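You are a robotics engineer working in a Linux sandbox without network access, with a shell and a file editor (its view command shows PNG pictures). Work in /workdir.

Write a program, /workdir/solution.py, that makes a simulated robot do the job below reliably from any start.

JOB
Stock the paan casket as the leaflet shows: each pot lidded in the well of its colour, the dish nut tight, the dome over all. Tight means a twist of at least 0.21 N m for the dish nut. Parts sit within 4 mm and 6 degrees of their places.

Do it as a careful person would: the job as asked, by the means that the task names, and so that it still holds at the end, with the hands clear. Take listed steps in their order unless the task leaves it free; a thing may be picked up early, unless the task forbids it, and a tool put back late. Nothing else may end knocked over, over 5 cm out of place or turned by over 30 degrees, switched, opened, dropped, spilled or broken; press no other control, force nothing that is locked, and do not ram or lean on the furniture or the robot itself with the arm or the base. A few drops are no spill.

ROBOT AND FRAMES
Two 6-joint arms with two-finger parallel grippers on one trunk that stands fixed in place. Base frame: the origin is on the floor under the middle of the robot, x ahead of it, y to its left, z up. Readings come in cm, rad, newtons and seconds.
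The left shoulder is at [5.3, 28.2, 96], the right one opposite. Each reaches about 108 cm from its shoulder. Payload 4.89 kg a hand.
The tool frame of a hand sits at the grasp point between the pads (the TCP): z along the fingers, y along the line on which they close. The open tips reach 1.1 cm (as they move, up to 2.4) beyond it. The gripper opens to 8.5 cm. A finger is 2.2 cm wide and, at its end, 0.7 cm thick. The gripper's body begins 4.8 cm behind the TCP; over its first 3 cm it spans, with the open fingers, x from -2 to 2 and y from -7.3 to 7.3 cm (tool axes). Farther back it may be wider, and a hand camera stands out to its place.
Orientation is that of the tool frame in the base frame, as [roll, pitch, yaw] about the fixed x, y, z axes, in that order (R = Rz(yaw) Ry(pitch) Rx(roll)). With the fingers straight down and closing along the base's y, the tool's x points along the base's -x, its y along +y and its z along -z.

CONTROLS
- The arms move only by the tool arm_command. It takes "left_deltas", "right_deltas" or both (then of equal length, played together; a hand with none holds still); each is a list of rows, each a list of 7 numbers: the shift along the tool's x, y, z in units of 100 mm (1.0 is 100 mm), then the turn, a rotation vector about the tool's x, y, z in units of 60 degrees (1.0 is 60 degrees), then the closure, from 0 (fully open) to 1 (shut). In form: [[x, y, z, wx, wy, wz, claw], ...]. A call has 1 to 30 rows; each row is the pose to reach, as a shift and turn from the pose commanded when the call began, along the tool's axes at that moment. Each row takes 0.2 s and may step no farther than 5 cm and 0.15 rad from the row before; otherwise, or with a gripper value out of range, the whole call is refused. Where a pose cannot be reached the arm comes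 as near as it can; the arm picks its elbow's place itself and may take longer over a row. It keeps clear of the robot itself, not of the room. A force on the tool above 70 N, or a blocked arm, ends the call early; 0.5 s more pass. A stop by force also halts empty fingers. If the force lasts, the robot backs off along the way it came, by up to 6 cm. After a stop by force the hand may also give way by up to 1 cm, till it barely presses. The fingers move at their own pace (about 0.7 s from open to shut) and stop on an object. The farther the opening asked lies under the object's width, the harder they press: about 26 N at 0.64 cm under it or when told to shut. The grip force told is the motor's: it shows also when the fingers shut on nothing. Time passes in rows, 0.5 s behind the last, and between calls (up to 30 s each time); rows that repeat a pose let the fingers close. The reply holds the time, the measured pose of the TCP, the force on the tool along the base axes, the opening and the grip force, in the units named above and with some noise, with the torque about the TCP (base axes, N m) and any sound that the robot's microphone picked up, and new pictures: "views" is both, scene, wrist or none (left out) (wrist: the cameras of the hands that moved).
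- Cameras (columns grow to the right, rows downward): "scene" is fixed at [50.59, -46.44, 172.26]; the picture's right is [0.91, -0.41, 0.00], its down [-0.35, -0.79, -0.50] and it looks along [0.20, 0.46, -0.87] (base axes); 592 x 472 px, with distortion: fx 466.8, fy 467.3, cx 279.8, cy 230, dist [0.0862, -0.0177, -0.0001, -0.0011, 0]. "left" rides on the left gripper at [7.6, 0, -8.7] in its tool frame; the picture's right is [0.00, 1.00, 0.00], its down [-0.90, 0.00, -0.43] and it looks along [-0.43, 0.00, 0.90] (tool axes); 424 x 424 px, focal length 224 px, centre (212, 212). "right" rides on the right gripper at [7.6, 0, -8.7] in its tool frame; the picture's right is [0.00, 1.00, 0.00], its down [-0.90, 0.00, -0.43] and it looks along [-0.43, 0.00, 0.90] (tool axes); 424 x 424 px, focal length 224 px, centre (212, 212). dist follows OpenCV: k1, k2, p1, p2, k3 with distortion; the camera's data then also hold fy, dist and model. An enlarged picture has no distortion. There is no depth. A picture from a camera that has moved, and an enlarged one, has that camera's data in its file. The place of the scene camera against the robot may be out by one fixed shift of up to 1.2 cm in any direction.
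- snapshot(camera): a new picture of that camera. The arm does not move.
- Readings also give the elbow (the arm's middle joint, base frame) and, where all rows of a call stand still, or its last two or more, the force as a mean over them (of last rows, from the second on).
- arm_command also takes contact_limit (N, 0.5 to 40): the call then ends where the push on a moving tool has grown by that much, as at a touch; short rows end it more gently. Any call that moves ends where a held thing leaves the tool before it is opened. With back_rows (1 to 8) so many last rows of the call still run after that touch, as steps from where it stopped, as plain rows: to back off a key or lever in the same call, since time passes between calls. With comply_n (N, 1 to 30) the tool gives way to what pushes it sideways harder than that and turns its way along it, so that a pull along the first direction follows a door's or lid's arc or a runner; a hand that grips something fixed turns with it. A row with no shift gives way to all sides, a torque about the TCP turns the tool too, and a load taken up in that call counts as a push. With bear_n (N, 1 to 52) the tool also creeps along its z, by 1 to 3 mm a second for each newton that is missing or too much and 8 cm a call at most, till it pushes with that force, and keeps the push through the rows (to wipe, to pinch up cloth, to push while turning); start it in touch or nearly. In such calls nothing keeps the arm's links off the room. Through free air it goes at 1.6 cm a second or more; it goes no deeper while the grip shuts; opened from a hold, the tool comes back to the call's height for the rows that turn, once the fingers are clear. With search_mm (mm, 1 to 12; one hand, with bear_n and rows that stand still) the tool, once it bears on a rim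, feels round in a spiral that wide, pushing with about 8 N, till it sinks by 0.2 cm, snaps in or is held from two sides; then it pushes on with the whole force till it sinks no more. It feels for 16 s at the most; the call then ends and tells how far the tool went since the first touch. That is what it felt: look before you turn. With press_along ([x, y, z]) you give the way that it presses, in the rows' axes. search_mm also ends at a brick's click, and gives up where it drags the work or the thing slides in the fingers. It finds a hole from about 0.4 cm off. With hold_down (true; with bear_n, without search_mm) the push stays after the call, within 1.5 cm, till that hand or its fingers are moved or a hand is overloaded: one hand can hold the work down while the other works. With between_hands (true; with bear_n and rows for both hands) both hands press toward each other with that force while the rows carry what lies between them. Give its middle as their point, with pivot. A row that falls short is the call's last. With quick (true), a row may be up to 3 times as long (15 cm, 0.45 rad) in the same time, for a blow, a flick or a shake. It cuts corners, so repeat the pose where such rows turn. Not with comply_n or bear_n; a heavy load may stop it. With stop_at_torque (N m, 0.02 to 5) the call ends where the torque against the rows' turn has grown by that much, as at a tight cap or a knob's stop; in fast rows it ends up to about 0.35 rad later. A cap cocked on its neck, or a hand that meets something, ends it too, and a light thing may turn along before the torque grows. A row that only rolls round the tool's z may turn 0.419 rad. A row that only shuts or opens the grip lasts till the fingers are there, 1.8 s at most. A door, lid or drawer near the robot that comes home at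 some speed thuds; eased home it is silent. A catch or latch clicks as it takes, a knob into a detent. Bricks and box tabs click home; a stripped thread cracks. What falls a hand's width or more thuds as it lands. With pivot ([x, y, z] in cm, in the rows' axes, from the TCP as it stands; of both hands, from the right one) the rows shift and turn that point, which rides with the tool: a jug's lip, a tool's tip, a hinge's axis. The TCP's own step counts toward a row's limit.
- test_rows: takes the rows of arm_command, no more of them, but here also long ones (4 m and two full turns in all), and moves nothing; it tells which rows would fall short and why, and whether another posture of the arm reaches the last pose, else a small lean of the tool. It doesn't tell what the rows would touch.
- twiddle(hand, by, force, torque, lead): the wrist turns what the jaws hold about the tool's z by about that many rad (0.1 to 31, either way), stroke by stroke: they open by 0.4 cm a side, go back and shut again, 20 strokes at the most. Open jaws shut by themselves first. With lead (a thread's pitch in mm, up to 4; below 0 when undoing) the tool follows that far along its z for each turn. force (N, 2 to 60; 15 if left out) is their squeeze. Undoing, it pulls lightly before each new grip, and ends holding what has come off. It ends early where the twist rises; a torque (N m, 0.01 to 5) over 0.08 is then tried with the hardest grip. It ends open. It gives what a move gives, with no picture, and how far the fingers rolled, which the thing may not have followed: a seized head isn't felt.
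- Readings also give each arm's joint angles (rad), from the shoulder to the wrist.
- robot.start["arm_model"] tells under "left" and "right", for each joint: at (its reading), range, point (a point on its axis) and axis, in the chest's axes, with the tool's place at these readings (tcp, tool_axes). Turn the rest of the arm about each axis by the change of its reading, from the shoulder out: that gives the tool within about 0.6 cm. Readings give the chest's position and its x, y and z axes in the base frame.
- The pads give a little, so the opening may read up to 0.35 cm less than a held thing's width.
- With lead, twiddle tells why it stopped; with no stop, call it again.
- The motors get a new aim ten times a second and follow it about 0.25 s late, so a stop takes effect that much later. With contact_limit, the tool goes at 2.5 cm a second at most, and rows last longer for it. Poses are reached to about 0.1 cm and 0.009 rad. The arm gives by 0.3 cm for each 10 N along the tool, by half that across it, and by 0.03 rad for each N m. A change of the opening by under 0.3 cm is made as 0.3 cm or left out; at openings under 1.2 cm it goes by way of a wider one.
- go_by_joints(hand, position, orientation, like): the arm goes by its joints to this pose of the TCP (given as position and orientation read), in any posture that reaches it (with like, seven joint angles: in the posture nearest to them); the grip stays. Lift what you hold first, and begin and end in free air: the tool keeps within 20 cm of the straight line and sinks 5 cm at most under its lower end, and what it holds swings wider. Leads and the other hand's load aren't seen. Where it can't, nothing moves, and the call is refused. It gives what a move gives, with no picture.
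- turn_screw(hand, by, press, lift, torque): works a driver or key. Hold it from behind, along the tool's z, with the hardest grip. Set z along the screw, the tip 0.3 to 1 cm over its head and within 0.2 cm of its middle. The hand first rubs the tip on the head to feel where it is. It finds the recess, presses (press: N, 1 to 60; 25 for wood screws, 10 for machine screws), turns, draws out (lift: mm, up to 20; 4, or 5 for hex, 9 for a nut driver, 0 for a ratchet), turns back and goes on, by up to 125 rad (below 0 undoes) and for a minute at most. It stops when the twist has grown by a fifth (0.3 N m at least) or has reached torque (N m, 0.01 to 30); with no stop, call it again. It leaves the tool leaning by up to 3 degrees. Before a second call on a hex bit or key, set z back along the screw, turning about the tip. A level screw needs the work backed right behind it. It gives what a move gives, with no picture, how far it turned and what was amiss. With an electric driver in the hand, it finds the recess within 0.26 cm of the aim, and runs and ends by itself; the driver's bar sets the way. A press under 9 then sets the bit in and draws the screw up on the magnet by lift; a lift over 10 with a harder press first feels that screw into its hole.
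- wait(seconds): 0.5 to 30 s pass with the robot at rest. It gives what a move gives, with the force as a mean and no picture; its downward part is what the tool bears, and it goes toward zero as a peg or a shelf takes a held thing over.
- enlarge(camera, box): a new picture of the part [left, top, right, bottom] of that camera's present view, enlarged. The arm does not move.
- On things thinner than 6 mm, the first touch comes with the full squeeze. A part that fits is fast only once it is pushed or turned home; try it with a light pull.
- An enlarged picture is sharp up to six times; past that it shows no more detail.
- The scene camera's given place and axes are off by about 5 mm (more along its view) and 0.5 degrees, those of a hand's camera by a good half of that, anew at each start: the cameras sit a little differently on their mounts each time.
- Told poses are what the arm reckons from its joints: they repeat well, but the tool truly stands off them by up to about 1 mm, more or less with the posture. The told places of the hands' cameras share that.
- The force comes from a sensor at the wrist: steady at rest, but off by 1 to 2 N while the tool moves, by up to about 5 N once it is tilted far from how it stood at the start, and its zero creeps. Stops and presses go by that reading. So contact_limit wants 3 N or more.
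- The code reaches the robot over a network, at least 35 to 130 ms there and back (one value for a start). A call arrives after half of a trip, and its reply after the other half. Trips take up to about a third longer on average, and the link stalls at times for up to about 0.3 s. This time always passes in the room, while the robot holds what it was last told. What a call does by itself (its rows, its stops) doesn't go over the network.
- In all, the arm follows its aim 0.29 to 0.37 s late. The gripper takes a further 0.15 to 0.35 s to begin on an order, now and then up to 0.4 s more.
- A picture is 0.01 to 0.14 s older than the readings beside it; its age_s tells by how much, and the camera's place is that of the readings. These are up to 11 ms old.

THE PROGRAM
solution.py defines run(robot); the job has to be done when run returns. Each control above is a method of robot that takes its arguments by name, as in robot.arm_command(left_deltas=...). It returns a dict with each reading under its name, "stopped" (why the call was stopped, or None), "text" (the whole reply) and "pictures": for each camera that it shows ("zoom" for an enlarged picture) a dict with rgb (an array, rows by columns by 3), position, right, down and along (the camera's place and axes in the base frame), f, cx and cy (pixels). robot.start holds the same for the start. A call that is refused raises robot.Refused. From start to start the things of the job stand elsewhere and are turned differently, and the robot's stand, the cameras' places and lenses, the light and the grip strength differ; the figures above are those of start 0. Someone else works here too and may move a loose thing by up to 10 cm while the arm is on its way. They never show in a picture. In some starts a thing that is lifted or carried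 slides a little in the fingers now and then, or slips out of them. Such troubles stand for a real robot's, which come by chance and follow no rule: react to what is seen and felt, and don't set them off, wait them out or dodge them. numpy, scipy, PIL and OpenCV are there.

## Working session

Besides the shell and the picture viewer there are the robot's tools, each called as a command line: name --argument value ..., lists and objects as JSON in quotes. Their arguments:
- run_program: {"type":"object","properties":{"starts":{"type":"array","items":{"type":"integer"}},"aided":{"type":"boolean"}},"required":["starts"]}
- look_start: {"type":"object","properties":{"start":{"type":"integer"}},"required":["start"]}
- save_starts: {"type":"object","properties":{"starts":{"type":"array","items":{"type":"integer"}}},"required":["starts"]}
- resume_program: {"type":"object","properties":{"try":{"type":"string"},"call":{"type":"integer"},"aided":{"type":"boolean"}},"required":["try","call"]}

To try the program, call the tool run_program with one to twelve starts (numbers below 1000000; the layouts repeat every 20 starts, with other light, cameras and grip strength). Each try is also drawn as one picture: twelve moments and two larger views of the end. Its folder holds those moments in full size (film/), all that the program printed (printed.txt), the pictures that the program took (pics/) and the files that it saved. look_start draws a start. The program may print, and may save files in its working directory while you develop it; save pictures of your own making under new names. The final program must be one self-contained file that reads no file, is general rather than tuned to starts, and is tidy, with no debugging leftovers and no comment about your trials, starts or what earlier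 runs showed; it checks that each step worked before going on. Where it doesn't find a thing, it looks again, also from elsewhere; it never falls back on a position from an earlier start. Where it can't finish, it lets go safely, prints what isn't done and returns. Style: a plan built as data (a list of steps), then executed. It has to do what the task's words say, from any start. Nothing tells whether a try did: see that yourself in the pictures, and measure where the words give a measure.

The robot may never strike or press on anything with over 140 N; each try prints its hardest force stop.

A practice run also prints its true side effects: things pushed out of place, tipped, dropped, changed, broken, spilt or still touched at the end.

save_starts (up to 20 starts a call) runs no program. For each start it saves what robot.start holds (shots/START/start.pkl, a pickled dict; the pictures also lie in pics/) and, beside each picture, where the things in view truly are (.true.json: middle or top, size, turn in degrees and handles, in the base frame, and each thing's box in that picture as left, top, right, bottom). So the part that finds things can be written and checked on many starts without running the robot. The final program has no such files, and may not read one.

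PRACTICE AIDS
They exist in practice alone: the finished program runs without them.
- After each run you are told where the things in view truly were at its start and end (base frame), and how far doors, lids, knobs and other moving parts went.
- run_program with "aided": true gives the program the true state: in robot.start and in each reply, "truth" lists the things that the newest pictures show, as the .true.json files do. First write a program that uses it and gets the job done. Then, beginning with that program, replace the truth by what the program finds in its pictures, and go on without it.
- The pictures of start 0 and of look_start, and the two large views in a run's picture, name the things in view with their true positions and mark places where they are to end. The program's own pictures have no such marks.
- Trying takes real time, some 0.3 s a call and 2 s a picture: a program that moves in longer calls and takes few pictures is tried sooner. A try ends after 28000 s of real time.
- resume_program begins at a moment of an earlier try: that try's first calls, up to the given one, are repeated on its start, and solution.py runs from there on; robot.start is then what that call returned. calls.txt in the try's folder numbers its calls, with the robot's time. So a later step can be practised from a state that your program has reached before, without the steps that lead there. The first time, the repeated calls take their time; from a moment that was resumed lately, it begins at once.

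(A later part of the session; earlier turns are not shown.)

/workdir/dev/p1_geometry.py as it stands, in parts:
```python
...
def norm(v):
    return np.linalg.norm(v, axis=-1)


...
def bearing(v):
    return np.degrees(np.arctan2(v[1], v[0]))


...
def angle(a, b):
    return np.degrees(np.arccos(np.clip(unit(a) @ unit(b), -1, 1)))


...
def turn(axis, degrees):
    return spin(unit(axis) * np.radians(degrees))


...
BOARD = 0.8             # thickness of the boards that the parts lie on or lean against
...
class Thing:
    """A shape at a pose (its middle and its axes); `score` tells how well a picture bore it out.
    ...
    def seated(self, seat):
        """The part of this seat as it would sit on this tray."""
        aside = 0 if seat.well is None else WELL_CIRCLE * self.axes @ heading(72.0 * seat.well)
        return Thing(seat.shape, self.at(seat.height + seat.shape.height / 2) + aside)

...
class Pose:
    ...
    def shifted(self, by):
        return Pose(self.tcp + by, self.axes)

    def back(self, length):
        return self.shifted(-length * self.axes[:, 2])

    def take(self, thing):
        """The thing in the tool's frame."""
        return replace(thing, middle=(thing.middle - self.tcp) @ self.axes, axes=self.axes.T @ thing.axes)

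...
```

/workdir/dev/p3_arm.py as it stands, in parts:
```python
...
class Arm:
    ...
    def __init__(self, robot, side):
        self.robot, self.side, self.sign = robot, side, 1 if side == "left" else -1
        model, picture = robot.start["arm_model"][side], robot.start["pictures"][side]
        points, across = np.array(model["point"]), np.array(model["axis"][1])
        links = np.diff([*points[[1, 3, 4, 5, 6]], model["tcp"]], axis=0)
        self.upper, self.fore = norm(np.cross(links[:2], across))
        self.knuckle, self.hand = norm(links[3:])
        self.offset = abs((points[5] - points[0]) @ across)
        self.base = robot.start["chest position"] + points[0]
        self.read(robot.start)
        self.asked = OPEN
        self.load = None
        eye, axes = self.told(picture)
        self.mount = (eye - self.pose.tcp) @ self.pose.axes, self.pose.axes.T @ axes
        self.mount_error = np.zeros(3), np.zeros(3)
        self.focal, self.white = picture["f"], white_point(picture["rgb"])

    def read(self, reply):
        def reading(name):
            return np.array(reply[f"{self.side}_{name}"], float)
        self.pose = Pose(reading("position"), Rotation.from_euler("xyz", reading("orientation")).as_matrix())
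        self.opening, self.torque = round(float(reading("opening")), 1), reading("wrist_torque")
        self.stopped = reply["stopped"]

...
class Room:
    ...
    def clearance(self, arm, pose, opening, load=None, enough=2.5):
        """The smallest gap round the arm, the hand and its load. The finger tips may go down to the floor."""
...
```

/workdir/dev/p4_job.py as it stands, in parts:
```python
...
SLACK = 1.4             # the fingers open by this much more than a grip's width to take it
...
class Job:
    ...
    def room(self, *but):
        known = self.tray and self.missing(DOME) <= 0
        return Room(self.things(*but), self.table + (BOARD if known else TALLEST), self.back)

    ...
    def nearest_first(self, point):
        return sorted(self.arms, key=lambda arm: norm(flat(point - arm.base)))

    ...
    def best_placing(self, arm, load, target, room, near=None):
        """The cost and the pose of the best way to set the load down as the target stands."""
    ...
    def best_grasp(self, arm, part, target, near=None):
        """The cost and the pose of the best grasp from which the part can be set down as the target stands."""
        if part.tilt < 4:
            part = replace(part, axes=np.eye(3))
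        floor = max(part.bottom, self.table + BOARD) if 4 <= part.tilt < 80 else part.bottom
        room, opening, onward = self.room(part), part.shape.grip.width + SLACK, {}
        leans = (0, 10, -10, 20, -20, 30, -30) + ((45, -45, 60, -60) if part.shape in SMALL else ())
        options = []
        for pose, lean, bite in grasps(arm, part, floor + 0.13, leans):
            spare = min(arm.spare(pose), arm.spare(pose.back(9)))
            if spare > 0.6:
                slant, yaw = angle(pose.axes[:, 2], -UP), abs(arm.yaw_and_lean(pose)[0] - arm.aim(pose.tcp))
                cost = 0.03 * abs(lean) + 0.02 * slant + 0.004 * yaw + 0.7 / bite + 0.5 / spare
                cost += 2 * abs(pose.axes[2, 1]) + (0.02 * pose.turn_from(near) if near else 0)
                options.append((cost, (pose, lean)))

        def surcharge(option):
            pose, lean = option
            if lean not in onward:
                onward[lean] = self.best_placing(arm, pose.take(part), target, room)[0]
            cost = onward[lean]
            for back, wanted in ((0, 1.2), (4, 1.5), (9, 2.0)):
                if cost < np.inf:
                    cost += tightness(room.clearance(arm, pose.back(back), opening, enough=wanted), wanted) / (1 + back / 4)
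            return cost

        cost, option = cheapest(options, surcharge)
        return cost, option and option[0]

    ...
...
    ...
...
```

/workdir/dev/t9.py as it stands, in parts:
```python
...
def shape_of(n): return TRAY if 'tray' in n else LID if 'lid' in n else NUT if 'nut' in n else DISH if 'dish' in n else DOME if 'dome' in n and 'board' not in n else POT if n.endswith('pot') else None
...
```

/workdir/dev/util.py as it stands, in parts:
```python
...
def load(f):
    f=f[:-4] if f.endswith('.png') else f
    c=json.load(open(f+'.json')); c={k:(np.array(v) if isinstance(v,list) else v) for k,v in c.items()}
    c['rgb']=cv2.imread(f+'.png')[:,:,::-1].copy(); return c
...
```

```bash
                fresh = fresh and angle(arm.pose.carry(arm.load).axis, held.axis) < 12
            else:
                self.find_tray()
        raise Trouble(f"the {seat.shape.name} doesn't come to rest over its place")

    def lower(self, arm, goal, seat):
        """Lowers the load till it bears; feels round for the hole if it stops short. Tells how far it is short."""
        if not arm.glide(goal.shifted((seat.entry - seat.height + 0.7) * UP), 0.5, contact_limit=6):
            arm.glide(goal.shifted(-0.5 * UP), 0.15, contact_limit=4)
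        self.check_load(arm)
        short = arm.pose.tcp[2] - goal.tcp[2]
        if 0.2 < short < seat.entry - seat.height + 0.4:
            arm.follow([arm.pose] * 5, bear_n=8, search_mm=4, press_along=(-UP @ arm.pose.axes).tolist())
            self.check_load(arm)
        return arm.pose.tcp[2] - goal.tcp[2]

    @staticmethod
    def check_load(arm):
        if abs(arm.opening - arm.load.shape.grip.width) > 0.6:
            raise Trouble(f"the {arm.load.shape.name} has left the fingers")

    def place(self, arm, seat):
        """Sets the load into its seat and lets go only once it is seen there."""
        for _ in range(3):
            self.lower(arm, self.line_up(arm, seat), seat)
            self.look_at_load(arm)
            tray = self.look_at(arm, self.tray, 0.6, 3.0)[1]
            off = arm.pose.carry(arm.load).middle - tray.seated(seat).middle
            if tray.score > 0.3 and norm(flat(off)) < 0.35 and abs(off[2]) < 0.35:
                self.tray = tray if tray.score >= SURE else self.tray
                return self.let_go(arm)
            self.rise(arm)
        raise Trouble(f"the {seat.shape.name} doesn't go into its place")

    def let_go(self, arm):
        """Opens the fingers and draws them back; gives the part as it was left."""
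        part, arm.load = arm.pose.carry(arm.load), None
        arm.set_opening(part.shape.grip.width + RELEASE)
        self.rise(arm)
        return part

    def confirm(self, arm, part, seat):
        """Checks from above that a part sits in its seat, and books it there."""
        self.loose.append(part)
        try:
            self.travel(arm, arm.within_reach(arm.pose.shifted(max(0.0, part.at(part.shape.height)[2] + 8
                                                                   - arm.pose.tcp[2]) * UP)), OPEN)
            for _ in range(2):
                seen = self.look_at(arm, part, 1.0)[1]
                if seen.score >= SURE and self.look_at_tray(arm):
                    off = seen.middle - self.tray.seated(seat).middle
                    if norm(flat(off)) < 0.3 and abs(off[2]) < 0.35 and seen.tilt < (9 if seat.shape is NUT else 5):
                        self.tray.cargo += (seat,)
                        return
                self.travel(arm, next(self.vantages(arm, part), arm.pose))
        finally:
            self.loose.remove(part)
        raise Trouble(f"the {seat.shape.name} doesn't sit in its place", part.middle)

    # ---- steps: doing the work

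    def fill(self, seats):
        """Puts a part into each of these seats."""
        while free := [seat for seat in seats if seat not in self.tray.cargo]:
            self.take_stock()
            self.bring_tray_near()
            plans = []
            for part, seat in self.pairs(free):
                for arm in self.nearest_first(part.middle):
                    cost, grasp = self.best_grasp(arm, part, self.tray.seated(seat))
                    if grasp:
                        plans.append((cost, arm, part, seat, grasp))
                        break
            if not plans:
                raise Trouble(f"no {seats[0].shape.name} can be taken as it lies")
            _, arm, part, seat, grasp = min(plans, key=lambda plan: plan[0])
            self.pick(arm, part, grasp, self.tray.seated(seat))
            self.confirm(arm, self.place(arm, seat), seat)

    def spare_over_post(self, arm, middle):
        return arm.spare(Pose(flat(middle) + (self.table + 16) * UP, attitude(arm.aim(middle))))

    def in_reach(self, middle):
        """Tells whether the parts still to come could be put on a tray that stood here."""
        needs = [(self.nearest_first(part.middle)[0], REACH[part.shape]) for part in self.loose]
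        needs += [(arm, REACH[arm.load.shape]) for arm in self.arms if arm.load]
        spares = {arm: self.spare_over_post(arm, middle) for arm in self.arms}
        turnable = NUT_HOME in self.tray.cargo or max(spares.values()) > REACH[NUT]
        return turnable and all(spares[arm] > spare for arm, spare in needs)

    def way_is_free(self, goal):
        """Tells whether the tray can slide straight to this place."""
        way = flat(np.linspace(self.tray.middle, goal, 12))
        for part in self.loose:
            gaps = norm(way - flat(part.middle)) - TRAY.radius - part.shape.size
            if gaps.min() < min(0.7, gaps[0] - 0.05):
                return False
        return True

    def bring_tray_near(self):
        """Slides the tray toward the robot, between the boards, if it is out of reach. Tells whether it did."""
        if self.in_reach(self.tray.middle):
            return False
        spots = [self.home + [-nearer, aside, 0] for nearer in np.arange(-6, 18, 0.5) for aside in np.arange(-2, 2.1)]
        spots = [spot for spot in spots if self.in_reach(spot + [0.7, 0, 0])]
        for spot in sorted(spots, key=lambda spot: norm(spot - self.tray.middle) + abs(spot[1] - self.home[1]) / 2):
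            if self.way_is_free(spot):
                self.slide_tray(spot)
                return True
        return False

    def slide_tray(self, goal):
        """Slides the tray over the table by whatever is topmost on its post."""
        def handle():
            on_post = [seat for seat in self.tray.cargo if seat.well is None]
            return self.tray.seated(on_post[-1]) if on_post else self.tray

        def plan(arm, near=None):
            shift, room = flat(goal - self.tray.middle), self.room(self.tray)
            options = [(0.03 * abs(lean) + 0.01 * pose.turn_from(near or arm.pose) + 1 / bite, pose)
                       for pose, lean, bite in grasps(arm, handle(), self.table, (0, 10, 20, 30))
                       if min(arm.spare(pose.back(9)), arm.spare(pose), arm.spare(pose.shifted(shift)),
                              arm.spare(pose.shifted(shift).back(5))) > 0.8]
            return cheapest(options, lambda pose: max(
                tightness(room.clearance(arm, pose.shifted(share * shift), 5.0), 2.0) for share in (0, 0.5, 1)))

        plans = [(*plan(arm), arm) for arm in self.arms if not arm.load]
        _, grasp, arm = min(plans, key=lambda plan: plan[0])
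        width = handle().shape.grip.width
        for _ in range(2):
            if grasp is None:
                raise Trouble("the tray is out of reach")
            self.travel(arm, grasp.back(9), width + SLACK)
            if not self.look_at_tray(arm):
                raise Trouble("the tray isn't where it was")
            grasp = plan(arm, grasp)[1]
            if grasp and grasp.turn_from(arm.pose) < 12:
                break
        self.travel(arm, grasp.back(7))
        self.approach(arm, grasp, width)
        start, self.slid = arm.pose.tcp, True
        arm.glide(arm.pose.shifted(flat(goal - self.tray.middle)), 0.5, contact_limit=25)
        self.tray = replace(self.tray, middle=self.tray.middle + flat(arm.pose.tcp - start))
        arm.set_opening(width + SLACK)
        arm.glide(arm.within_reach(arm.pose.back(8), 0.3), 1.0)
        if not self.look_at_tray(arm) or norm(flat(self.tray.middle - goal)) > 1.5:
            raise Trouble("the tray didn't slide to where it should")

    def slide_tray_back(self):
        """Slides the tray back to near its first place, as far as the dome can still be put on."""
        away = flat(self.tray.middle - self.home)
        if self.slid and norm(away) > 4.5:
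            for distance in np.arange(3.5, norm(away) - 1, 0.5):
                spot = self.home + distance * unit(away)
                if self.in_reach(spot + [0.7, 0, 0]) and self.way_is_free(spot):
                    return self.slide_tray(spot)

    def tighten(self):
        """Screws the nut down and makes sure that it bears the twist."""
        if NUT_HOME in self.tray.cargo:
            return
        self.fill([NUT_STARTED])
        self.bring_tray_near()
        arm = max(self.arms, key=lambda arm: min(self.spare_over_post(arm, self.tray.middle), 2.0)
                  - norm(arm.pose.tcp - self.tray.middle) / 100)
        width, axes = NUT.grip.width, attitude(arm.aim(self.tray.middle))
        for _ in range(8):
            nut = self.tray.seated(NUT_STARTED)
            self.travel(arm, arm.within_reach(Pose(nut.middle + 7 * UP, axes), 0.3), width + SLACK)
            if not self.look_at_tray(arm):
                raise Trouble("the tray isn't where it was")
            tray, self.tray = self.tray, replace(self.tray, cargo=self.tray.cargo[:-1])
            nut = self.look_at(arm, tray.seated(replace(NUT_HOME, height=8.4)), 1.0, 0.5)[1]
            self.tray = tray
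            if nut.score < SURE or norm(flat(nut.middle - tray.middle)) > 0.3:
                self.tray.cargo = tray.cargo[:-1]
                raise Trouble("the nut isn't on the post")
            height = nut.middle[2] - NUT.height / 2 - tray.bottom
            grasp = Pose(tray.at(height - 0.1 + tip_reach(width)), axes)
            self.travel(arm, grasp.back(4))
            self.approach(arm, grasp, width)
            if height < NUT_HOME.height + 0.2 and self.bears_twist(arm):
                self.tray.cargo = (*self.tray.cargo[:-1], NUT_HOME)
            else:
                for _ in range(4):
                    arm.call("twiddle", hand=arm.side, by=25, lead=THREAD_PITCH, torque=TWIST)
                    if arm.stopped:
                        break
            arm.set_opening(width + SLACK)
            arm.glide(arm.pose.back(4), 1.0)
            if NUT_HOME in self.tray.cargo:
                return
        raise Trouble("the nut doesn't come tight")

    def bears_twist(self, arm):
        """Turns the gripped nut on a little, and tells whether it pushed back hard enough."""
        start, zero = arm.pose, arm.torque
        for _ in range(12):
            arm.follow([Pose(arm.pose.tcp, arm.pose.axes @ turn(UP, degrees)) for degrees in (0.6, 1.2, 1.2, 1.2)])
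            twist = (zero - arm.torque) @ start.axes[:, 2]
            if twist > TWIST:
                break
        return twist > LEAST_TWIST

    def clear_hands(self):
        for arm in self.arms:
            self.drive(arm, self.parking(arm))

    # ---- when something goes wrong

    def put_down(self, arm):
        """Stands the load on a free, level place."""
        room = self.room()
        for spot in sorted(self.level_spots, key=lambda spot: norm(spot.middle - arm.pose.tcp)):
            target = Thing(arm.load.shape, flat(spot.middle) + (spot.bottom + arm.load.shape.height / 2) * UP)
            free = all(norm(flat(thing.middle - spot.middle)) > thing.shape.radius + target.shape.radius + 0.5
                       for thing in self.things())
            goal = free and spot.shape.radius > target.shape.radius - 1 and self.best_placing(
                arm, arm.load, target, room)[1]
            if goal:
                self.travel(arm, goal.shifted((self.table + CARRY - target.bottom) * UP))
                break
        height = arm.pose.carry(arm.load).bottom - self.table
        if not arm.glide(arm.pose.shifted(min(0.0, BOARD + 1 - height) * UP), 0.5, contact_limit=6):
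            arm.glide(arm.pose.shifted(-2.5 * UP), 0.15, contact_limit=4)
        return self.let_go(arm).middle

    def recover(self, around):
        """Empties and lifts the hands, and looks afresh at the tray and the parts."""
        for arm in self.arms:
            if arm.load and abs(arm.opening - arm.load.shape.grip.width) < 0.6:
                around = self.put_down(arm)
            elif arm.load:
                around, arm.load = arm.pose.tcp, None
            elif arm.asked < 1:
                arm.set_opening(arm.opening + SLACK)
            self.rise(arm)
        self.find_tray()
        if around is not None:
            self.take_stock(around)


@dataclass(frozen=True)
class Step:
    text: str
    action: object
    arguments: tuple = ()
    tries: int = 4
    needed: bool = True


PLAN = [
    Step("find the tray", Job.find_tray, tries=1),
    Step("calibrate the right hand's camera", Job.calibrate_camera, ("right",)),
    Step("calibrate the left hand's camera", Job.calibrate_camera, ("left",)),
    Step("find the parts", Job.take_stock, tries=2),
    Step("put each pot into the well of its colour", Job.fill, (POT_SEATS,), tries=8),
    Step("put a lid on each pot", Job.fill, (LID_SEATS,), tries=8),
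    Step("put the leaf dish onto the post", Job.fill, ([DISH_SEAT],)),
    Step("screw the nut on tight", Job.tighten, tries=6),
    Step("slide the tray back", Job.slide_tray_back, tries=2, needed=False),
    Step("put the dome over all", Job.fill, ([DOME_SEAT],)),
    Step("take the hands away", Job.clear_hands, tries=2),
]


def perform(job, step):
    """Does one step, trying again after a trouble; tells whether it worked."""
    trouble = None
    for _ in range(step.tries):
        try:
            if trouble:
                job.recover(trouble.around)
            step.action(job, *step.arguments)
            return True
        except Trouble as error:
            trouble = error
            print(f"{step.text}: {trouble}")
    return False


def run(robot):
    job = Job(robot)
    for number, step in enumerate(PLAN):
        if not perform(job, step) and step.needed:
            print("not done:", "; ".join(left.text for left in PLAN[number:-1]))
            perform(job, Step("let go", Job.stand_down, tries=1))
            return
    print("the casket is stocked and closed")
E
python - <<'E'
s=open('p1_geometry.py').read()
s=s.replace('''    """A step didn't work as planned."""
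''','''    """A step didn't work as planned. `around` is where a part that went astray is first looked for."""

    def __init__(self, text, around=None):
        super().__init__(text)
        self.around = around
''')
open('p1_geometry.py','w').write(s)
s=open('p4_job.py').read()
s=s.replace('''    def recover(self, around):
        """Empties and lifts the hands, and looks afresh at the tray and the parts."""
        for arm in self.arms:
''','''    def empty_hands(self):
        """Sets down what the hands hold and lifts them; gives the place where a part was left or lost."""
        around = None
        for arm in self.arms:
''').replace('''            self.rise(arm)
        self.find_tray()
        if around is not None:
            self.take_stock(around)
''','''            self.rise(arm)
        return around

    def recover(self, trouble):
        """Starts afresh with empty hands and new looks at the tray and at the part that went astray."""
        places = [place for place in (self.empty_hands(), trouble.around) if place is not None]
        self.find_tray()
        if places:
            self.take_stock(places[0])

    def stand_down(self):
        self.empty_hands()
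        self.clear_hands()
''').replace("job.recover(trouble.around)","job.recover(trouble)").replace("        self.pairing = None         # the colour of the pot for each well\n","")
s=s.replace('''        if abs(arm.opening - arm.load.shape.grip.width) > 0.6:
            raise Trouble(f"the {arm.load.shape.name} has left the fingers")
        part = arm.pose.carry(arm.load)''','''        self.check_load(arm)
        part = arm.pose.carry(arm.load)''')
open('p4_job.py','w').write(s)
E
cat > dbg.py <<'E'


# ================================================================ development harness
import pickle, time, os, traceback
_LOG=open('log.txt','w',buffering=1); _S=dict(t=0.,n=0,truth=[],pic=0,step='',depth=0,job=None)
np.set_printoptions(precision=2,suppress=True,linewidth=200)
def log(*a): print('%6.1f #%d'%(_S['t'],_S['n']),' '*_S['depth'],*a,file=_LOG)
_NAMES={'tray':'tray','dome':'casket dome','dish':'leaf dish','nut':'dish nut','lid':'pot lid','pot':' pot'}
def _true(t):
    c=[x for x in _S['truth'] if x['name'].endswith(_NAMES[t.shape.name])]
    if not c: return ''
    x=min(c,key=lambda x:norm(np.array(x['centre'])-t.middle))
    return ' | err %s tilt %s %s'%(t.middle-x['centre'],x['tilt'],x['name'][:6] if t.shape is POT else '')
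def fmt(x):
    if isinstance(x,Thing): return '<%s %s t%.0f s%.2f%s>'%(x.shape.name,x.middle,x.tilt,x.score,'' if x.colour is None or x.shape is TRAY else ' c%s'%x.colour)
    if isinstance(x,Pose): return '(%s yaw%.0f lean%.0f)'%(x.tcp,bearing(-x.axes[:,0]),angle(x.axes[:,2],-UP))
    if isinstance(x,Arm): return x.side
    if isinstance(x,Seat): return 'seat:%s%s'%(x.shape.name,'' if x.well is None else x.well)
    if isinstance(x,(list,tuple)): return '['+' '.join(map(fmt,x))+']'
    if isinstance(x,(View,Room)): return '.'
    if isinstance(x,float): return '%.2f'%x
    return str(x)
def _save(view,things,tag):
    im=np.clip(view.rgb[:,:,::-1],0,255).astype(np.uint8).copy()
    for t in things:
        for q in view.edges(t,max(t.shape.size/25,5/view.scale(t.middle)))[1]: cv2.circle(im,tuple(np.round(q).astype(int).tolist()),0,(255,0,255),-1)
    im=im[::-1,::-1].copy(); cv2.putText(im,'%d %s %s'%(_S['n'],tag,' '.join('%.2f'%t.score for t in things[:6])),(2,14),0,0.5,(0,255,255))
    cv2.imwrite('v%04d_%s.jpg'%(_S['n'],tag),im)
class _Robot:
    def __init__(s,r): s.r=r; s.start=r.start; s.Refused=r.Refused
    def __getattr__(s,name):
        f=getattr(s.r,name)
        def g(**kw):
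            r=f(**kw); _S['n']+=1; _S['t']=r.get('time_s',_S['t'])
            if r.get('pictures') and 'truth' in r: _S['truth']=r['truth']
            opts={k:v for k,v in kw.items() if not k.endswith('deltas') and k not in('camera','box')}
            if r['stopped'] or opts:
                sd=kw.get('hand') or ('left' if 'left_deltas' in kw else 'right')
                extra=[l[:170] for l in r['text'].split('\n') if l and not l.startswith(('left','right','chest','time_s','stopped'))]
                log('  .',name,fmt(list(opts.items())),r[sd+'_position'],'F',r[sd+'_wrist_force'],'T',r[sd+'_wrist_torque'],'o',r[sd+'_opening'],(r['stopped'] or '')[:110],extra or '')
            elif 'text' in r and any(w in r['text'] for w in('thud','click','crack','sound')): log('  SOUND',[l for l in r['text'].split('\n') if any(w in l for w in('thud','click','crack','sound'))])
            return r
        return g
def _wrap(name,pre=True):
    f=getattr(Job,name)
    def g(self,*a,**k):
        if pre: log('>',name,*map(fmt,a))
        _S['depth']+=1; t0=time.process_time()
        try: r=f(self,*a,**k)
        finally: _S['depth']-=1
        if name=='look_at':
            _save(r[0],[r[1]],r[1].shape.name); log('look',a[0].side,fmt(r[1]),'moved',r[1].middle-a[1].middle,_true(r[1]))
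        elif name=='look_at_load':
            t=a[0].pose.carry(a[0].load); _save(_S['view'],[t],'load'); log('load',fmt(t),'in hand',a[0].load.middle,a[0].load.axis,'o',a[0].opening,_true(t))
        elif name=='scan': _save(_S['view'],r,'scan'); [log('  cand',fmt(t),_true(t)) for t in r]
        elif name=='inspect': log('  =',fmt(r),_true(r) if r else '')
        elif name=='calibrate': log('  = mount',a[0].mount_error[0],np.degrees(a[0].mount_error[1]),'table %.2f'%self.table,self.tray.colour.ravel())
        elif name=='best_grasp': log('grasp',a[0].side,fmt(a[1]),fmt(r),'beta %.0f'%angle(-r[1].axes[:,2],a[1].axis) if r[1] else '','cpu %.1f'%(time.process_time()-t0))
        elif name in('lower','bears_twist','line_up'): log('  =',name,fmt(r))
        return r
    setattr(Job,name,g)
for _n in('find_tray','calibrate','scan','inspect','pick','place','confirm','slide_tray','put_down','recover'): _wrap(_n)
for _n in('look_at','look_at_load','best_grasp','lower','bears_twist','line_up'): _wrap(_n,False)
_view=Arm.view
def _v(self,*a,**k): _S['view']=_view(self,*a,**k); return _S['view']
Arm.view=_v
_set=Arm.set_opening
def _so(self,o): _set(self,o); log('  opening',o,'->',self.opening)
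Arm.set_opening=_so
class _P(pickle.Pickler):
    def persistent_id(s,o):
        if isinstance(o,Shape): return o.name
        if isinstance(o,_Robot): return 'robot'
        if isinstance(o,type) and o.__name__ in('Job','Arm','Thing','Pose','Seat'): return o.__name__
def _dump(job,tag):
    with open('state_%d_%s.pkl'%(_S['n'],tag),'wb') as f: _P(f).dump((job,_S['number']))
def _load(path,robot):
    class U(pickle.Unpickler):
        def persistent_load(s,i): return robot if i=='robot' else globals()[i] if i[0].isupper() else globals()[i.upper()]
    return U(open(path,'rb')).load()
_stock=Job.take_stock
def _ts(self,around=None):
    if around is None: _dump(self,'s%d'%_S['number'])
    return _stock(self,around)
Job.take_stock=_ts
_Ti=Trouble.__init__
def _ti(self,text,around=None): _Ti(self,text,around); log('TROUBLE',text,around)
Trouble.__init__=_ti
def run(robot):
    robot=_Robot(robot); first=0
    if 'RESUME' in globals():
        job,first=_load(RESUME,robot); _S['n']=int(RESUME.split('_')[-2])
    else: job=Job(robot)
    try:
        for number,step in list(enumerate(PLAN))[first:globals().get('UNTIL',99)]:
            _S['number']=number; log('STEP',step.text); _dump(job,'s%d'%number)
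            if not perform(job,step) and step.needed:
                print('not done',step.text); perform(job,Step('let go',Job.stand_down,tries=1)); return
        print('done at',_S['t'],'s, calls',_S['n'])
    except Exception:
        log(traceback.format_exc()); print(traceback.format_exc()[-500:])
E
cat > mkd.sh <<'E'
#!/bin/bash
# development build; arguments are extra python lines
cd /workdir/dev; cat p1_geometry.py p2_vision.py p3_arm.py p4_job.py dbg.py > /workdir/solution.py
for l in "$@"; do echo "$l" >> /workdir/solution.py; done
python -m py_compile /workdir/solution.py
E
chmod +x mkd.sh
cat > t9.py <<'E'
import pickle,time,json,glob,sys
for f in ('p1_geometry','p2_vision','p3_arm','p4_job'): exec(open('/workdir/dev/%s.py'%f).read())
np.set_printoptions(precision=2,suppress=True)
class R: 
    class Refused(Exception): pass
def shape_of(n): return TRAY if 'tray' in n else LID if 'lid' in n else NUT if 'nut' in n else DISH if 'dish' in n else DOME if 'dome' in n and 'board' not in n else POT if n.endswith('pot') else None
r=R(); r.start=pickle.load(open('/workdir/shots/0/start.pkl','rb')); j=Job(r)
for a in j.arms:
    print(a.base,a.upper,a.fore,a.knuckle,a.hand,a.offset,a.mount,a.white); sp,J=a.posture(a.pose); print(sp,J, r.start['arm_model'][a.side]['point'][3:]); print(a.yaw_and_lean(Pose(a.pose.tcp,attitude(40,20))))
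E
python t9.py
```

```text
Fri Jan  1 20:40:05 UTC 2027
[  6.01 -42.01  95.99] 42.49665574333381 39.1957817190409 14.144801165092423 14.200003521126323 13.397425999999998 (array([ 7.72, -0.06, -8.79]), array([[ 0.  , -0.9 , -0.43],
       [ 1.  , -0.  ,  0.  ],
       [-0.  , -0.43,  0.9 ]])) [1.08 1.01 0.91]
33.55683338586992 [[ 53.11 -17.94 126.75]
 [ 39.29 -20.98 126.75]
 [ 40.73 -27.52 126.75]
 [ 42.17 -34.06 126.75]
 [ 34.87 -35.67 129.1 ]
 [ 27.56 -37.27 131.45]
 [ 20.25 -38.88 133.79]] [[7.81, -40.89, 42.45], [46.06, -32.5, 40.75], [43.34, -20.1, 40.75], [53.11, -17.95, 30.75]]
(np.float64(40.000000000000014), array([-0.  , -0.35, -0.  ]))
[ 6.01 41.99 95.99] 42.49980292359748 39.20622898251539 14.144999116295486 14.210007037295934 13.401908 (array([ 7.65,  0.02, -8.76]), array([[-0.  , -0.9 , -0.43],
       [ 1.  , -0.  , -0.  ],
       [ 0.  , -0.43,  0.9 ]])) [1.   1.02 0.98]
36.56349894112702 [[ 57.43  25.87 120.28]
 [ 43.3   26.61 120.28]
 [ 43.66  33.3  120.28]
 [ 44.01  39.99 120.28]
 [ 37.06  40.36 123.9 ]
 [ 30.11  40.72 127.51]
 [ 23.17  41.09 131.13]] [[9.77, 41.1, 42.33], [48.09, 39.1, 34.28], [47.42, 26.41, 34.28], [57.42, 25.88, 24.29]]
(np.float64(40.0), array([ 0.  , -0.35, -0.  ]))
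```

```bash
cd /workdir/dev; python - <<'E'
s=open('p3_arm.py').read()
a=s.index('        points, across = np.array'); b=s.index('        self.base = ')
s=s[:a]+'''        points, axes = np.array(model["point"]), np.array(model["axis"])
        self.upper, self.fore = norm(np.cross(np.diff(points[[1, 3, 4]], axis=0), axes[1]))
        self.offset = abs((points[5] - points[0]) @ axes[1])
        self.knuckle = abs((points[6] - points[5]) @ axes[5])
        self.hand = abs((model["tcp"] - points[5]) @ axes[6])
'''+s[b:]
open('p3_arm.py','w').write(s)
E
cat >> t9.py <<'E'
# planner feasibility on the true layouts
def layout(s):
    T={}
    for f in glob.glob(f'/workdir/shots/{s}/pics/*.true.json'):
        t=json.load(open(f))
        for x in (t['things'] if isinstance(t,dict) else t): T[(x['name'],tuple(x['centre']))]=x
    return list(T.values())
for s in map(int,sys.argv[1:]):
    T=layout(s); j=Job(r); B=[x for x in T if 'board' in x['name']]; out=[]; t0=time.time()
    for x in T:
        sh=shape_of(x['name'])
        if not sh: continue
        c=np.array(x['centre'],float); A=np.eye(3)
        if x['tilt']:
            b=min(B,key=lambda b:norm(c-b['centre'])); Rb=turn(UP,b['yaw']); q=(c-b['centre'])@Rb; k=np.argmax(np.abs(q[:2])-np.array(b['size'][:2])/2)
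            A=turn(np.cross(UP,Rb[:,k]*np.sign(q[k])),x['tilt'])
        if sh is TRAY: j.tray=Thing(TRAY,c+[0,0,.05],turn(UP,x['yaw']+18)); j.home=j.tray.middle
        else: j.loose.append(Thing(sh,c,A)); j.loose[-1].name=x['name']
    def slide(goal): out.append('slide%s'%(goal-j.tray.middle)[:2]); j.tray=replace(j.tray,middle=goal); j.slid=True
    j.slide_tray=slide; j.missing=lambda sh:0; j.bring_tray_near()
    for seats in (POT_SEATS,LID_SEATS,[DISH_SEAT],[NUT_STARTED],[DOME_SEAT]):
        if seats[0].shape is DOME: j.tray.cargo=(*j.tray.cargo[:-1],NUT_HOME); j.slide_tray_back()
        for part in [p for p in j.loose if p.shape is seats[0].shape]:
            seat=seats[['yel','whi','blu','red','gre'].index(part.name[:3])] if part.shape is POT else [x for x in seats if x not in j.tray.cargo][0]
            arm=j.nearest_first(part.middle)[0]; cost,g=j.best_grasp(arm,part,j.tray.seated(seat))
            out.append('%s%.0f:%.1f/b%.0f'%(part.shape.name[0]+part.shape.name[-1],part.tilt,cost,angle(-g.axes[:,2],part.axis) if g else -1))
            j.loose.remove(part); j.tray.cargo+=(seat,)
    print(s,' '.join(out),'%.0fs'%(time.time()-t0))
E
export OMP_NUM_THREADS=1 OPENBLAS_NUM_THREADS=1; python t9.py $(seq 0 19) | tail -20
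```

```text
0 slide[-7. -2.] pt0:1.1/b0 pt0:1.3/b0 pt0:1.8/b10 pt0:1.9/b10 pt0:2.2/b0 ld0:2.4/b0 ld22:1.8/b0 ld0:2.5/b0 ld25:2.0/b0 ld0:2.5/b0 dh9:1.6/b10 nt0:1.3/b0 slide[3.63 1.04] de0:1.0/b0 4s
1 slide[-6.5  0. ] pt0:1.8/b10 pt19:1.1/b0 pt21:1.4/b0 pt0:1.4/b0 pt25:2.4/b20 ld28:1.6/b0 ld32:2.1/b0 ld0:2.4/b0 ld0:2.5/b0 ld0:2.5/b0 dh0:3.2/b0 nt90:6.6/b60 slide[3. 0.] de4:1.3/b4 4s
2 pt0:1.7/b10 pt0:1.9/b10 pt0:1.3/b0 pt23:1.9/b30 pt0:2.1/b0 ld25:1.6/b0 ld0:2.5/b0 ld0:2.6/b0 ld0:2.5/b0 ld25:1.5/b0 dh0:3.2/b0 nt0:1.3/b0 de6:0.8/b0 4s
3 slide[-13.5  -1. ] pt26:1.7/b0 pt25:1.7/b10 pt0:2.0/b10 pt0:1.5/b0 pt0:1.7/b0 ld25:1.5/b0 ld0:2.5/b0 ld0:2.5/b0 ld0:2.6/b0 ld19:2.0/b20 dh0:3.3/b0 nt0:1.3/b0 slide[10.01  0.74] de0:1.1/b0 4s
4 pt0:1.7/b10 pt0:1.2/b0 pt0:1.2/b0 pt0:1.4/b0 pt28:2.5/b20 ld0:2.9/b10 ld0:2.6/b0 ld0:2.6/b0 ld21:1.9/b0 ld0:3.3/b10 dh0:3.1/b0 nt0:1.2/b0 de0:1.4/b10 4s
5 slide[-2.  0.] pt0:1.8/b10 pt0:1.1/b0 pt0:1.3/b0 pt0:1.5/b0 pt0:2.8/b20 ld0:3.6/b20 ld0:2.7/b0 ld0:2.5/b0 ld23:2.1/b10 ld0:3.6/b20 dh0:3.2/b0 nt0:1.3/b0 de0:1.8/b10 4s
6 pt0:1.3/b0 pt0:1.1/b0 pt0:1.3/b0 pt0:1.2/b0 pt0:1.7/b0 ld22:1.5/b0 ld0:2.9/b10 ld0:2.8/b0 ld0:2.6/b0 ld30:2.3/b30 dh0:3.1/b0 nt0:1.2/b0 de5:0.9/b0 4s
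7 slide[-11.   0.] pt19:1.5/b10 pt0:1.3/b0 pt25:2.2/b20 pt0:1.4/b0 pt0:2.8/b20 ld0:2.5/b0 ld33:2.1/b0 ld0:2.5/b0 ld0:2.8/b0 ld0:2.8/b0 dh0:3.2/b0 nt0:1.3/b0 slide[7.5 0. ] de6:1.5/b10 4s
8 slide[-1.5  1. ] pt23:1.5/b0 pt0:1.3/b0 pt24:1.2/b0 pt0:1.1/b0 pt0:2.0/b0 ld0:3.5/b10 ld0:3.7/b20 ld0:3.0/b10 ld0:2.6/b0 ld0:2.6/b0 dh0:3.1/b0 nt0:1.2/b0 de5:1.5/b10 4s
9 slide[-5.5  0. ] pt0:1.5/b0 pt0:1.1/b0 pt0:1.3/b0 pt0:1.8/b10 pt26:2.3/b20 ld0:2.6/b0 ld27:1.9/b0 ld0:2.4/b0 ld0:2.6/b0 ld0:2.9/b10 dh0:3.2/b0 nt0:1.3/b0 slide[2. 0.] de5:1.2/b10 4s
10 pt0:1.3/b0 pt0:1.1/b0 pt0:1.2/b0 pt17:1.4/b0 pt0:1.9/b0 ld0:2.5/b0 ld0:2.5/b0 ld0:2.4/b0 ld0:2.6/b0 ld22:1.5/b0 dh0:3.1/b0 nt0:1.2/b0 de5:0.8/b0 4s
11 pt21:1.0/b0 pt18:1.1/b0 pt19:1.4/b0 pt0:1.1/b0 pt25:2.1/b10 ld0:2.9/b10 ld26:2.1/b10 ld0:2.6/b0 ld0:2.4/b0 ld0:2.5/b0 dh0:3.1/b0 nt0:1.2/b0 de0:1.2/b0 4s
12 pt0:1.2/b0 pt0:1.2/b0 pt0:1.3/b0 pt0:1.3/b0 pt21:1.7/b0 ld27:1.6/b0 ld29:2.0/b0 ld0:2.7/b0 ld33:2.2/b10 ld0:2.4/b0 dh0:3.1/b0 nt47:3.0/b45 de0:0.9/b0 4s
13 pt0:1.2/b0 pt19:1.5/b0 pt0:1.2/b0 pt0:1.1/b0 pt0:2.0/b0 ld0:2.5/b0 ld28:1.9/b0 ld25:1.6/b0 ld0:2.4/b0 ld0:2.4/b0 dh0:3.1/b0 nt56:3.2/b45 de0:0.9/b0 4s
14 pt0:1.3/b0 pt0:1.1/b0 pt26:1.3/b0 pt0:1.2/b0 pt19:1.7/b0 ld0:2.5/b0 ld0:2.5/b0 ld0:2.5/b0 ld0:2.6/b0 ld0:2.4/b0 dh0:3.1/b0 nt52:3.4/b45 de6:0.8/b0 5s
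15 pt0:1.2/b0 pt0:1.1/b0 pt0:1.3/b0 pt0:1.1/b0 pt0:1.9/b0 ld0:2.6/b0 ld0:2.9/b10 ld0:3.0/b10 ld0:2.5/b0 ld20:1.8/b20 dh9:1.5/b10 nt0:1.2/b0 de0:1.4/b10 4s
16 pt0:1.1/b0 pt0:1.2/b0 pt0:1.2/b0 pt0:1.1/b0 pt0:1.9/b0 ld21:1.7/b0 ld0:2.4/b0 ld22:1.8/b10 ld0:2.4/b0 ld0:2.5/b0 dh0:3.1/b0 nt11:2.2/b10 de0:0.9/b0 4s
17 pt0:1.6/b10 pt0:1.4/b0 pt0:1.1/b0 pt0:1.3/b0 pt18:1.9/b0 ld24:1.5/b0 ld0:2.5/b0 ld0:2.4/b0 ld0:2.4/b0 ld0:2.5/b0 dh9:1.5/b10 nt0:1.2/b0 de0:0.9/b0 4s
18 slide[-5.  0.] pt0:1.3/b0 pt0:1.7/b10 pt20:1.7/b10 pt0:1.4/b0 pt25:2.9/b20 ld0:2.4/b0 ld0:2.6/b0 ld0:3.0/b10 ld0:2.5/b0 ld0:2.5/b0 dh0:3.2/b0 nt0:1.3/b0 slide[1.5 0. ] de0:1.4/b10 5s
19 pt24:1.4/b0 pt0:1.3/b0 pt0:1.1/b0 pt0:1.2/b0 pt0:2.0/b0 ld0:2.4/b0 ld33:2.0/b0 ld32:2.2/b20 ld0:2.4/b0 ld0:2.5/b0 dh8:1.5/b10 nt11:2.2/b10 de0:0.9/b0 4s
```

```bash
cd /workdir/dev; cat > /tmp/x.py <<'E'
import sys; sys.argv=['x']
exec(open('/workdir/dev/t9.py').read())
j=Job(r); j.tray=Thing(TRAY,np.array([75,0,80.65]),cargo=tuple(POT_SEATS)); j.home=j.tray.middle; j.missing=lambda s:0
for sh,seat in ((LID,LID_SEATS[1]),(DISH,DISH_SEAT)):
  for tilt in (0,20):
    part=Thing(sh,np.array([75,25,76.8+sh.height/2]),turn([1,0,0],tilt)); j.loose=[part]; a=j.arms[1]
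    c,g=j.best_grasp(a,part,j.tray.seated(seat)); room=j.room(part); c2,p=j.best_placing(a,g.take(part),j.tray.seated(seat),room)
    print(c,g.tcp,g.take(part).middle,g.take(part).axis,[room.clearance(a,g.back(b),sh.grip.width+1.4) for b in (0,4,9)],c2,p.tcp,bearing(-p.axes[:,0]),[room.clearance(a,p.shifted(h*UP),sh.grip.width+.6) for h in (0,1.5,3,7)])
E
python /tmp/x.py | tail -4
```

```text
2.5573052390715714 [75.   25.   80.52] [0.   0.   2.47] [ 0.  0. -1.] [2.5, 2.5, 2.5] 0.40806049551476775 [76.51  4.65 83.05] -62.999999999999964 [np.float64(0.7141073348188458), np.float64(1.3113581189134929), np.float64(2.205285315740181), 2.5]
1.864493653866877 [75.   24.16 80.37] [0.   0.   2.47] [-0. -0. -1.] [np.float64(2.262190222700454), 2.5, 2.5] 0.40806049551476764 [76.51  4.65 83.05] -62.999999999999964 [np.float64(0.7141073348188458), np.float64(1.3113581189134906), np.float64(2.205285315740179), 2.5]
3.089281106018068 [75.   25.   79.68] [0.   0.   2.08] [ 0.  0. -1.] [np.float64(1.958618748984378), 2.5, 2.5] 0.6864356798486839 [75.    0.   85.26] -21.774494608157198 [np.float64(0.5324946481030486), np.float64(1.0000304637822262), np.float64(1.2192273750632974), 2.5]
1.9612276107621605 [75.   24.56 79.81] [ 0.05 -0.    2.26] [-0.17 -0.   -0.98] [np.float64(1.919114911055516), 2.5, 2.5] 0.3557056537291481 [74.68  0.13 85.41] -21.7744946081572 [np.float64(0.6658287450796422), np.float64(1.0000304637822257), np.float64(1.3046304370049313), 2.5]
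```

```bash
cd /workdir/dev; python - <<'E'
s=open('p4_job.py').read()
s=s.replace('''        if part.tilt < 4:
            part = replace(part, axes=np.eye(3))
        floor = max(part.bottom, self.table + BOARD) if 4 <= part.tilt < 80 else part.bottom
        room, opening, onward = self.room(part), part.shape.grip.width + SLACK, {}
''','''        room, opening, onward = self.room(part), part.shape.grip.width + SLACK, {}
        if part.tilt < 4:
            part = replace(part, axes=np.eye(3))
        floor = max(part.bottom, self.table + BOARD) if 4 <= part.tilt < 80 else part.bottom
''')
open('p4_job.py','w').write(s)
E
python t9.py 0 5 8| tail -3; ./mkd.sh "UNTIL=5"
```

```text
0 slide[-7. -2.] pt0:0.6/b0 pt0:0.8/b0 pt0:1.3/b10 pt0:1.4/b10 pt0:1.7/b0 ld0:1.0/b0 ld22:1.8/b0 ld0:1.1/b0 ld25:2.0/b0 ld0:1.0/b0 dh9:1.6/b10 nt0:0.8/b0 slide[3.63 1.04] de0:0.5/b0 2s
5 slide[-2.  0.] pt0:1.3/b10 pt0:0.6/b0 pt0:0.8/b0 pt0:1.0/b0 pt0:2.3/b20 ld0:2.4/b20 ld0:1.2/b0 ld0:1.1/b0 ld23:2.1/b10 ld0:2.3/b20 dh0:1.5/b0 nt0:0.8/b0 de0:1.3/b10 3s
8 slide[-1.5  1. ] pt23:1.5/b0 pt0:0.7/b0 pt24:1.2/b0 pt0:0.6/b0 pt0:1.4/b0 ld0:2.3/b10 ld0:2.3/b20 ld0:1.8/b10 ld0:1.2/b0 ld0:1.2/b0 dh0:1.4/b0 nt0:0.7/b0 de5:1.5/b10 3s
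```

run_program --starts '[6,0,12]' --aided true

```text
start 6: the program ran to its end; ended at 495 s after 196 calls; force stops 0; side effects: none; picture: runs/009_start6/film.png
truly, at the start (base frame, cm): paan casket tray middle [77.2, -6.1, 80.6], turned -155.0 degrees; white pot middle [71.9, -25.7, 78.5], turned 172.0 degrees; pot lid middle [60.3, 22.7, 77.7], turned 38.0 degrees; blue pot middle [64.1, -42.2, 78.5], turned -83.0 degrees; pot lid middle [69.3, 12.7, 78.0], turned -171.0 degrees; red pot middle [82.5, -24.0, 78.5], turned -47.0 degrees; pot lid middle [78.9, 21.7, 78.0], turned -135.0 degrees; green pot middle [64.1, -22.6, 78.5], turned -52.0 degrees; pot lid middle [77.1, 13.1, 78.0], turned 81.0 degrees; yellow pot middle [73.7, -46.9, 78.5], turned -86.0 degrees; pot lid middle [84.5, 34.2, 77.8], turned 34.0 degrees; leaf dish middle [78.1, -36.4, 77.6], turned -94.0 degrees; casket dome middle [68.0, 40.5, 83.7], turned -180.0 degrees; dish nut middle [83.6, -50.1, 77.5], turned 131.0 degrees; dome board middle [72.5, 26.8, 76.4], turned -92.0 degrees; pot board middle [73.8, -36.1, 76.4], turned -94.0 degrees
truly, at the end (base frame, cm): paan casket tray middle [77.1, -6.1, 80.6], turned -158.0 degrees; white pot middle [78.9, -10.6, 78.2], turned 101.0 degrees; pot lid middle [60.3, 22.7, 77.7], turned 38.0 degrees; blue pot middle [81.9, -5.8, 78.2], turned -55.0 degrees; pot lid middle [69.3, 12.7, 78.0], turned -171.0 degrees; red pot middle [78.3, -1.2, 78.2], turned -151.0 degrees; pot lid middle [78.9, 21.7, 78.0], turned -135.0 degrees; green pot middle [73.1, -3.4, 78.2], turned -107.0 degrees; pot lid middle [77.1, 13.1, 78.0], turned 81.0 degrees; yellow pot middle [73.3, -9.3, 78.2], turned -46.0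 degrees; pot lid middle [84.5, 34.2, 77.8], turned 34.0 degrees; leaf dish middle [78.1, -36.4, 77.6], turned -94.0 degrees; casket dome middle [68.0, 40.5, 83.7], turned -180.0 degrees; dish nut middle [83.6, -50.1, 77.5], turned 131.0 degrees; leaflet middle [105.9, -1.8, 89.3], turned -84.0 degrees; dome board middle [72.5, 26.8, 76.4], turned -92.0 degrees
done at 495.0 s, calls 196

start 0: the program ran to its end; ended at 1126 s after 403 calls; force stops 0; side effects: none; picture: runs/009_start0/film.png
truly, at the start (base frame, cm): paan casket tray middle [86.5, 9.3, 80.6], turned 96.0 degrees; white pot middle [69.9, -15.7, 78.5], turned -97.0 degrees; pot lid middle [67.6, 38.9, 78.0], turned -81.0 degrees; blue pot middle [68.7, -34.4, 78.5], turned -3.0 degrees; pot lid middle [77.8, 24.2, 77.7], turned -139.0 degrees; red pot middle [75.7, -22.7, 78.5], turned -155.0 degrees; pot lid middle [75.3, 33.9, 78.0], turned 73.0 degrees; green pot middle [82.7, -7.0, 78.5], turned -91.0 degrees; pot lid middle [86.3, 24.8, 77.8], turned -178.0 degrees; yellow pot middle [70.0, -27.1, 78.5], turned -82.0 degrees; pot lid middle [85.4, 40.0, 78.0], turned 91.0 degrees; leaf dish middle [88.1, -20.5, 77.5], turned 167.0 degrees; casket dome middle [76.5, 55.1, 83.8], turned -109.0 degrees; dish nut middle [81.9, -36.0, 77.5], turned 143.0 degrees; dome board middle [78.4, 40.3, 76.4], turned -87.0 degrees; pot board middle [76.9, -22.4, 76.4], turned -82.0 degrees
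truly, at the end (base frame, cm): paan casket tray middle [78.3, 9.2, 80.6], turned 96.0 degrees; white pot middle [73.5, 8.7, 78.2], turned -86.0 degrees; pot lid middle [67.6, 38.9, 78.0], turned -81.0 degrees; blue pot middle [77.3, 4.4, 78.2], turned 96.0 degrees; pot lid middle [77.8, 24.2, 77.7], turned -139.0 degrees; red pot middle [82.4, -5.6, 78.3], turned 124.0 degrees; pot lid middle [75.3, 33.9, 78.0], turned 73.0 degrees; green pot middle [82.0, 12.5, 78.2], turned -78.0 degrees; pot lid middle [86.3, 24.8, 77.8], turned -178.0 degrees; yellow pot middle [76.3, 13.6, 78.2], turned 15.0 degrees; pot lid middle [85.4, 40.0, 78.0], turned 91.0 degrees; leaf dish middle [88.2, -20.5, 77.5], turned 167.0 degrees; casket dome middle [76.5, 55.1, 83.8], turned -109.0 degrees; dish nut middle [81.9, -36.0, 77.5], turned 143.0 degrees
put each pot into the well of its colour: the pot doesn't show in the fingers
put each pot into the well of its colour: the pot doesn't show in the fingers
put each pot into the well of its colour: the pot doesn't show in the fingers
put each pot into the well of its colour: the pot doesn't show in the fingers
put each pot into the well of its colour: the pot doesn't show in the fingers
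put each pot into the well of its colour: the pot doesn't show in the fingers
put each pot into the well of its colour: the pot doesn't show in the fingers
put each pot into the well of its colour: the pot doesn't show in the fingers
not done put each pot into the well of its colour

start 12: the program ran to its end; ended at 455 s after 191 calls; force stops 0; side effects: none; picture: runs/009_start12/film.png
truly, at the start (base frame, cm): paan casket tray middle [78.9, -1.2, 80.6], turned 175.0 degrees; white pot middle [73.5, -46.8, 78.5], turned -118.0 degrees; pot lid middle [55.2, 17.4, 77.8], turned 140.0 degrees; blue pot middle [57.4, -50.3, 78.5], turned 47.0 degrees; pot lid middle [64.7, 9.2, 77.8], turned 171.0 degrees; red pot middle [62.2, -22.7, 78.5], turned -23.0 degrees; pot lid middle [65.8, 16.1, 78.0], turned 170.0 degrees; green pot middle [76.3, -22.2, 78.5], turned -96.0 degrees; pot lid middle [55.3, 10.6, 77.8], turned -8.0 degrees; yellow pot middle [54.5, -35.7, 78.2], turned 106.0 degrees; pot lid middle [74.5, 19.5, 78.0], turned -90.0 degrees; leaf dish middle [70.8, -35.3, 77.6], turned -88.0 degrees; casket dome middle [60.3, 33.6, 83.8], turned -177.0 degrees; dish nut middle [70.3, -19.6, 77.1], turned 56.0 degrees; dome board middle [67.0, 25.0, 76.4], turned -90.0 degrees; pot board middle [66.5, -35.4, 76.4], turned -88.0 degrees
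truly, at the end (base frame, cm): paan casket tray middle [78.9, -1.2, 80.6], turned 175.0 degrees; white pot middle [78.6, -6.1, 78.2], turned -32.0 degrees; pot lid middle [55.2, 17.4, 77.8], turned 140.0 degrees; blue pot middle [83.4, -3.0, 78.2], turned 64.0 degrees; pot lid middle [64.7, 9.2, 77.8], turned 171.0 degrees; red pot middle [82.1, 2.5, 78.2], turned 21.0 degrees; pot lid middle [65.8, 16.1, 78.0], turned 170.0 degrees; green pot middle [76.3, 3.0, 78.2], turned -146.0 degrees; pot lid middle [55.3, 10.6, 77.8], turned -8.0 degrees; yellow pot middle [74.1, -2.3, 78.2], turned 118.0 degrees; pot lid middle [74.5, 19.5, 78.0], turned -90.0 degrees; leaf dish middle [70.8, -35.3, 77.6], turned -88.0 degrees; casket dome middle [60.3, 33.6, 83.8], turned -177.0 degrees; dish nut middle [70.3, -19.6, 77.1], turned 57.0 degrees; leaflet middle [104.4, -3.6, 89.3], turned -87.0 degrees; dome board middle [67.0, 25.0, 76.4], turned -90.0 degrees
done at 454.8 s, calls 191
```

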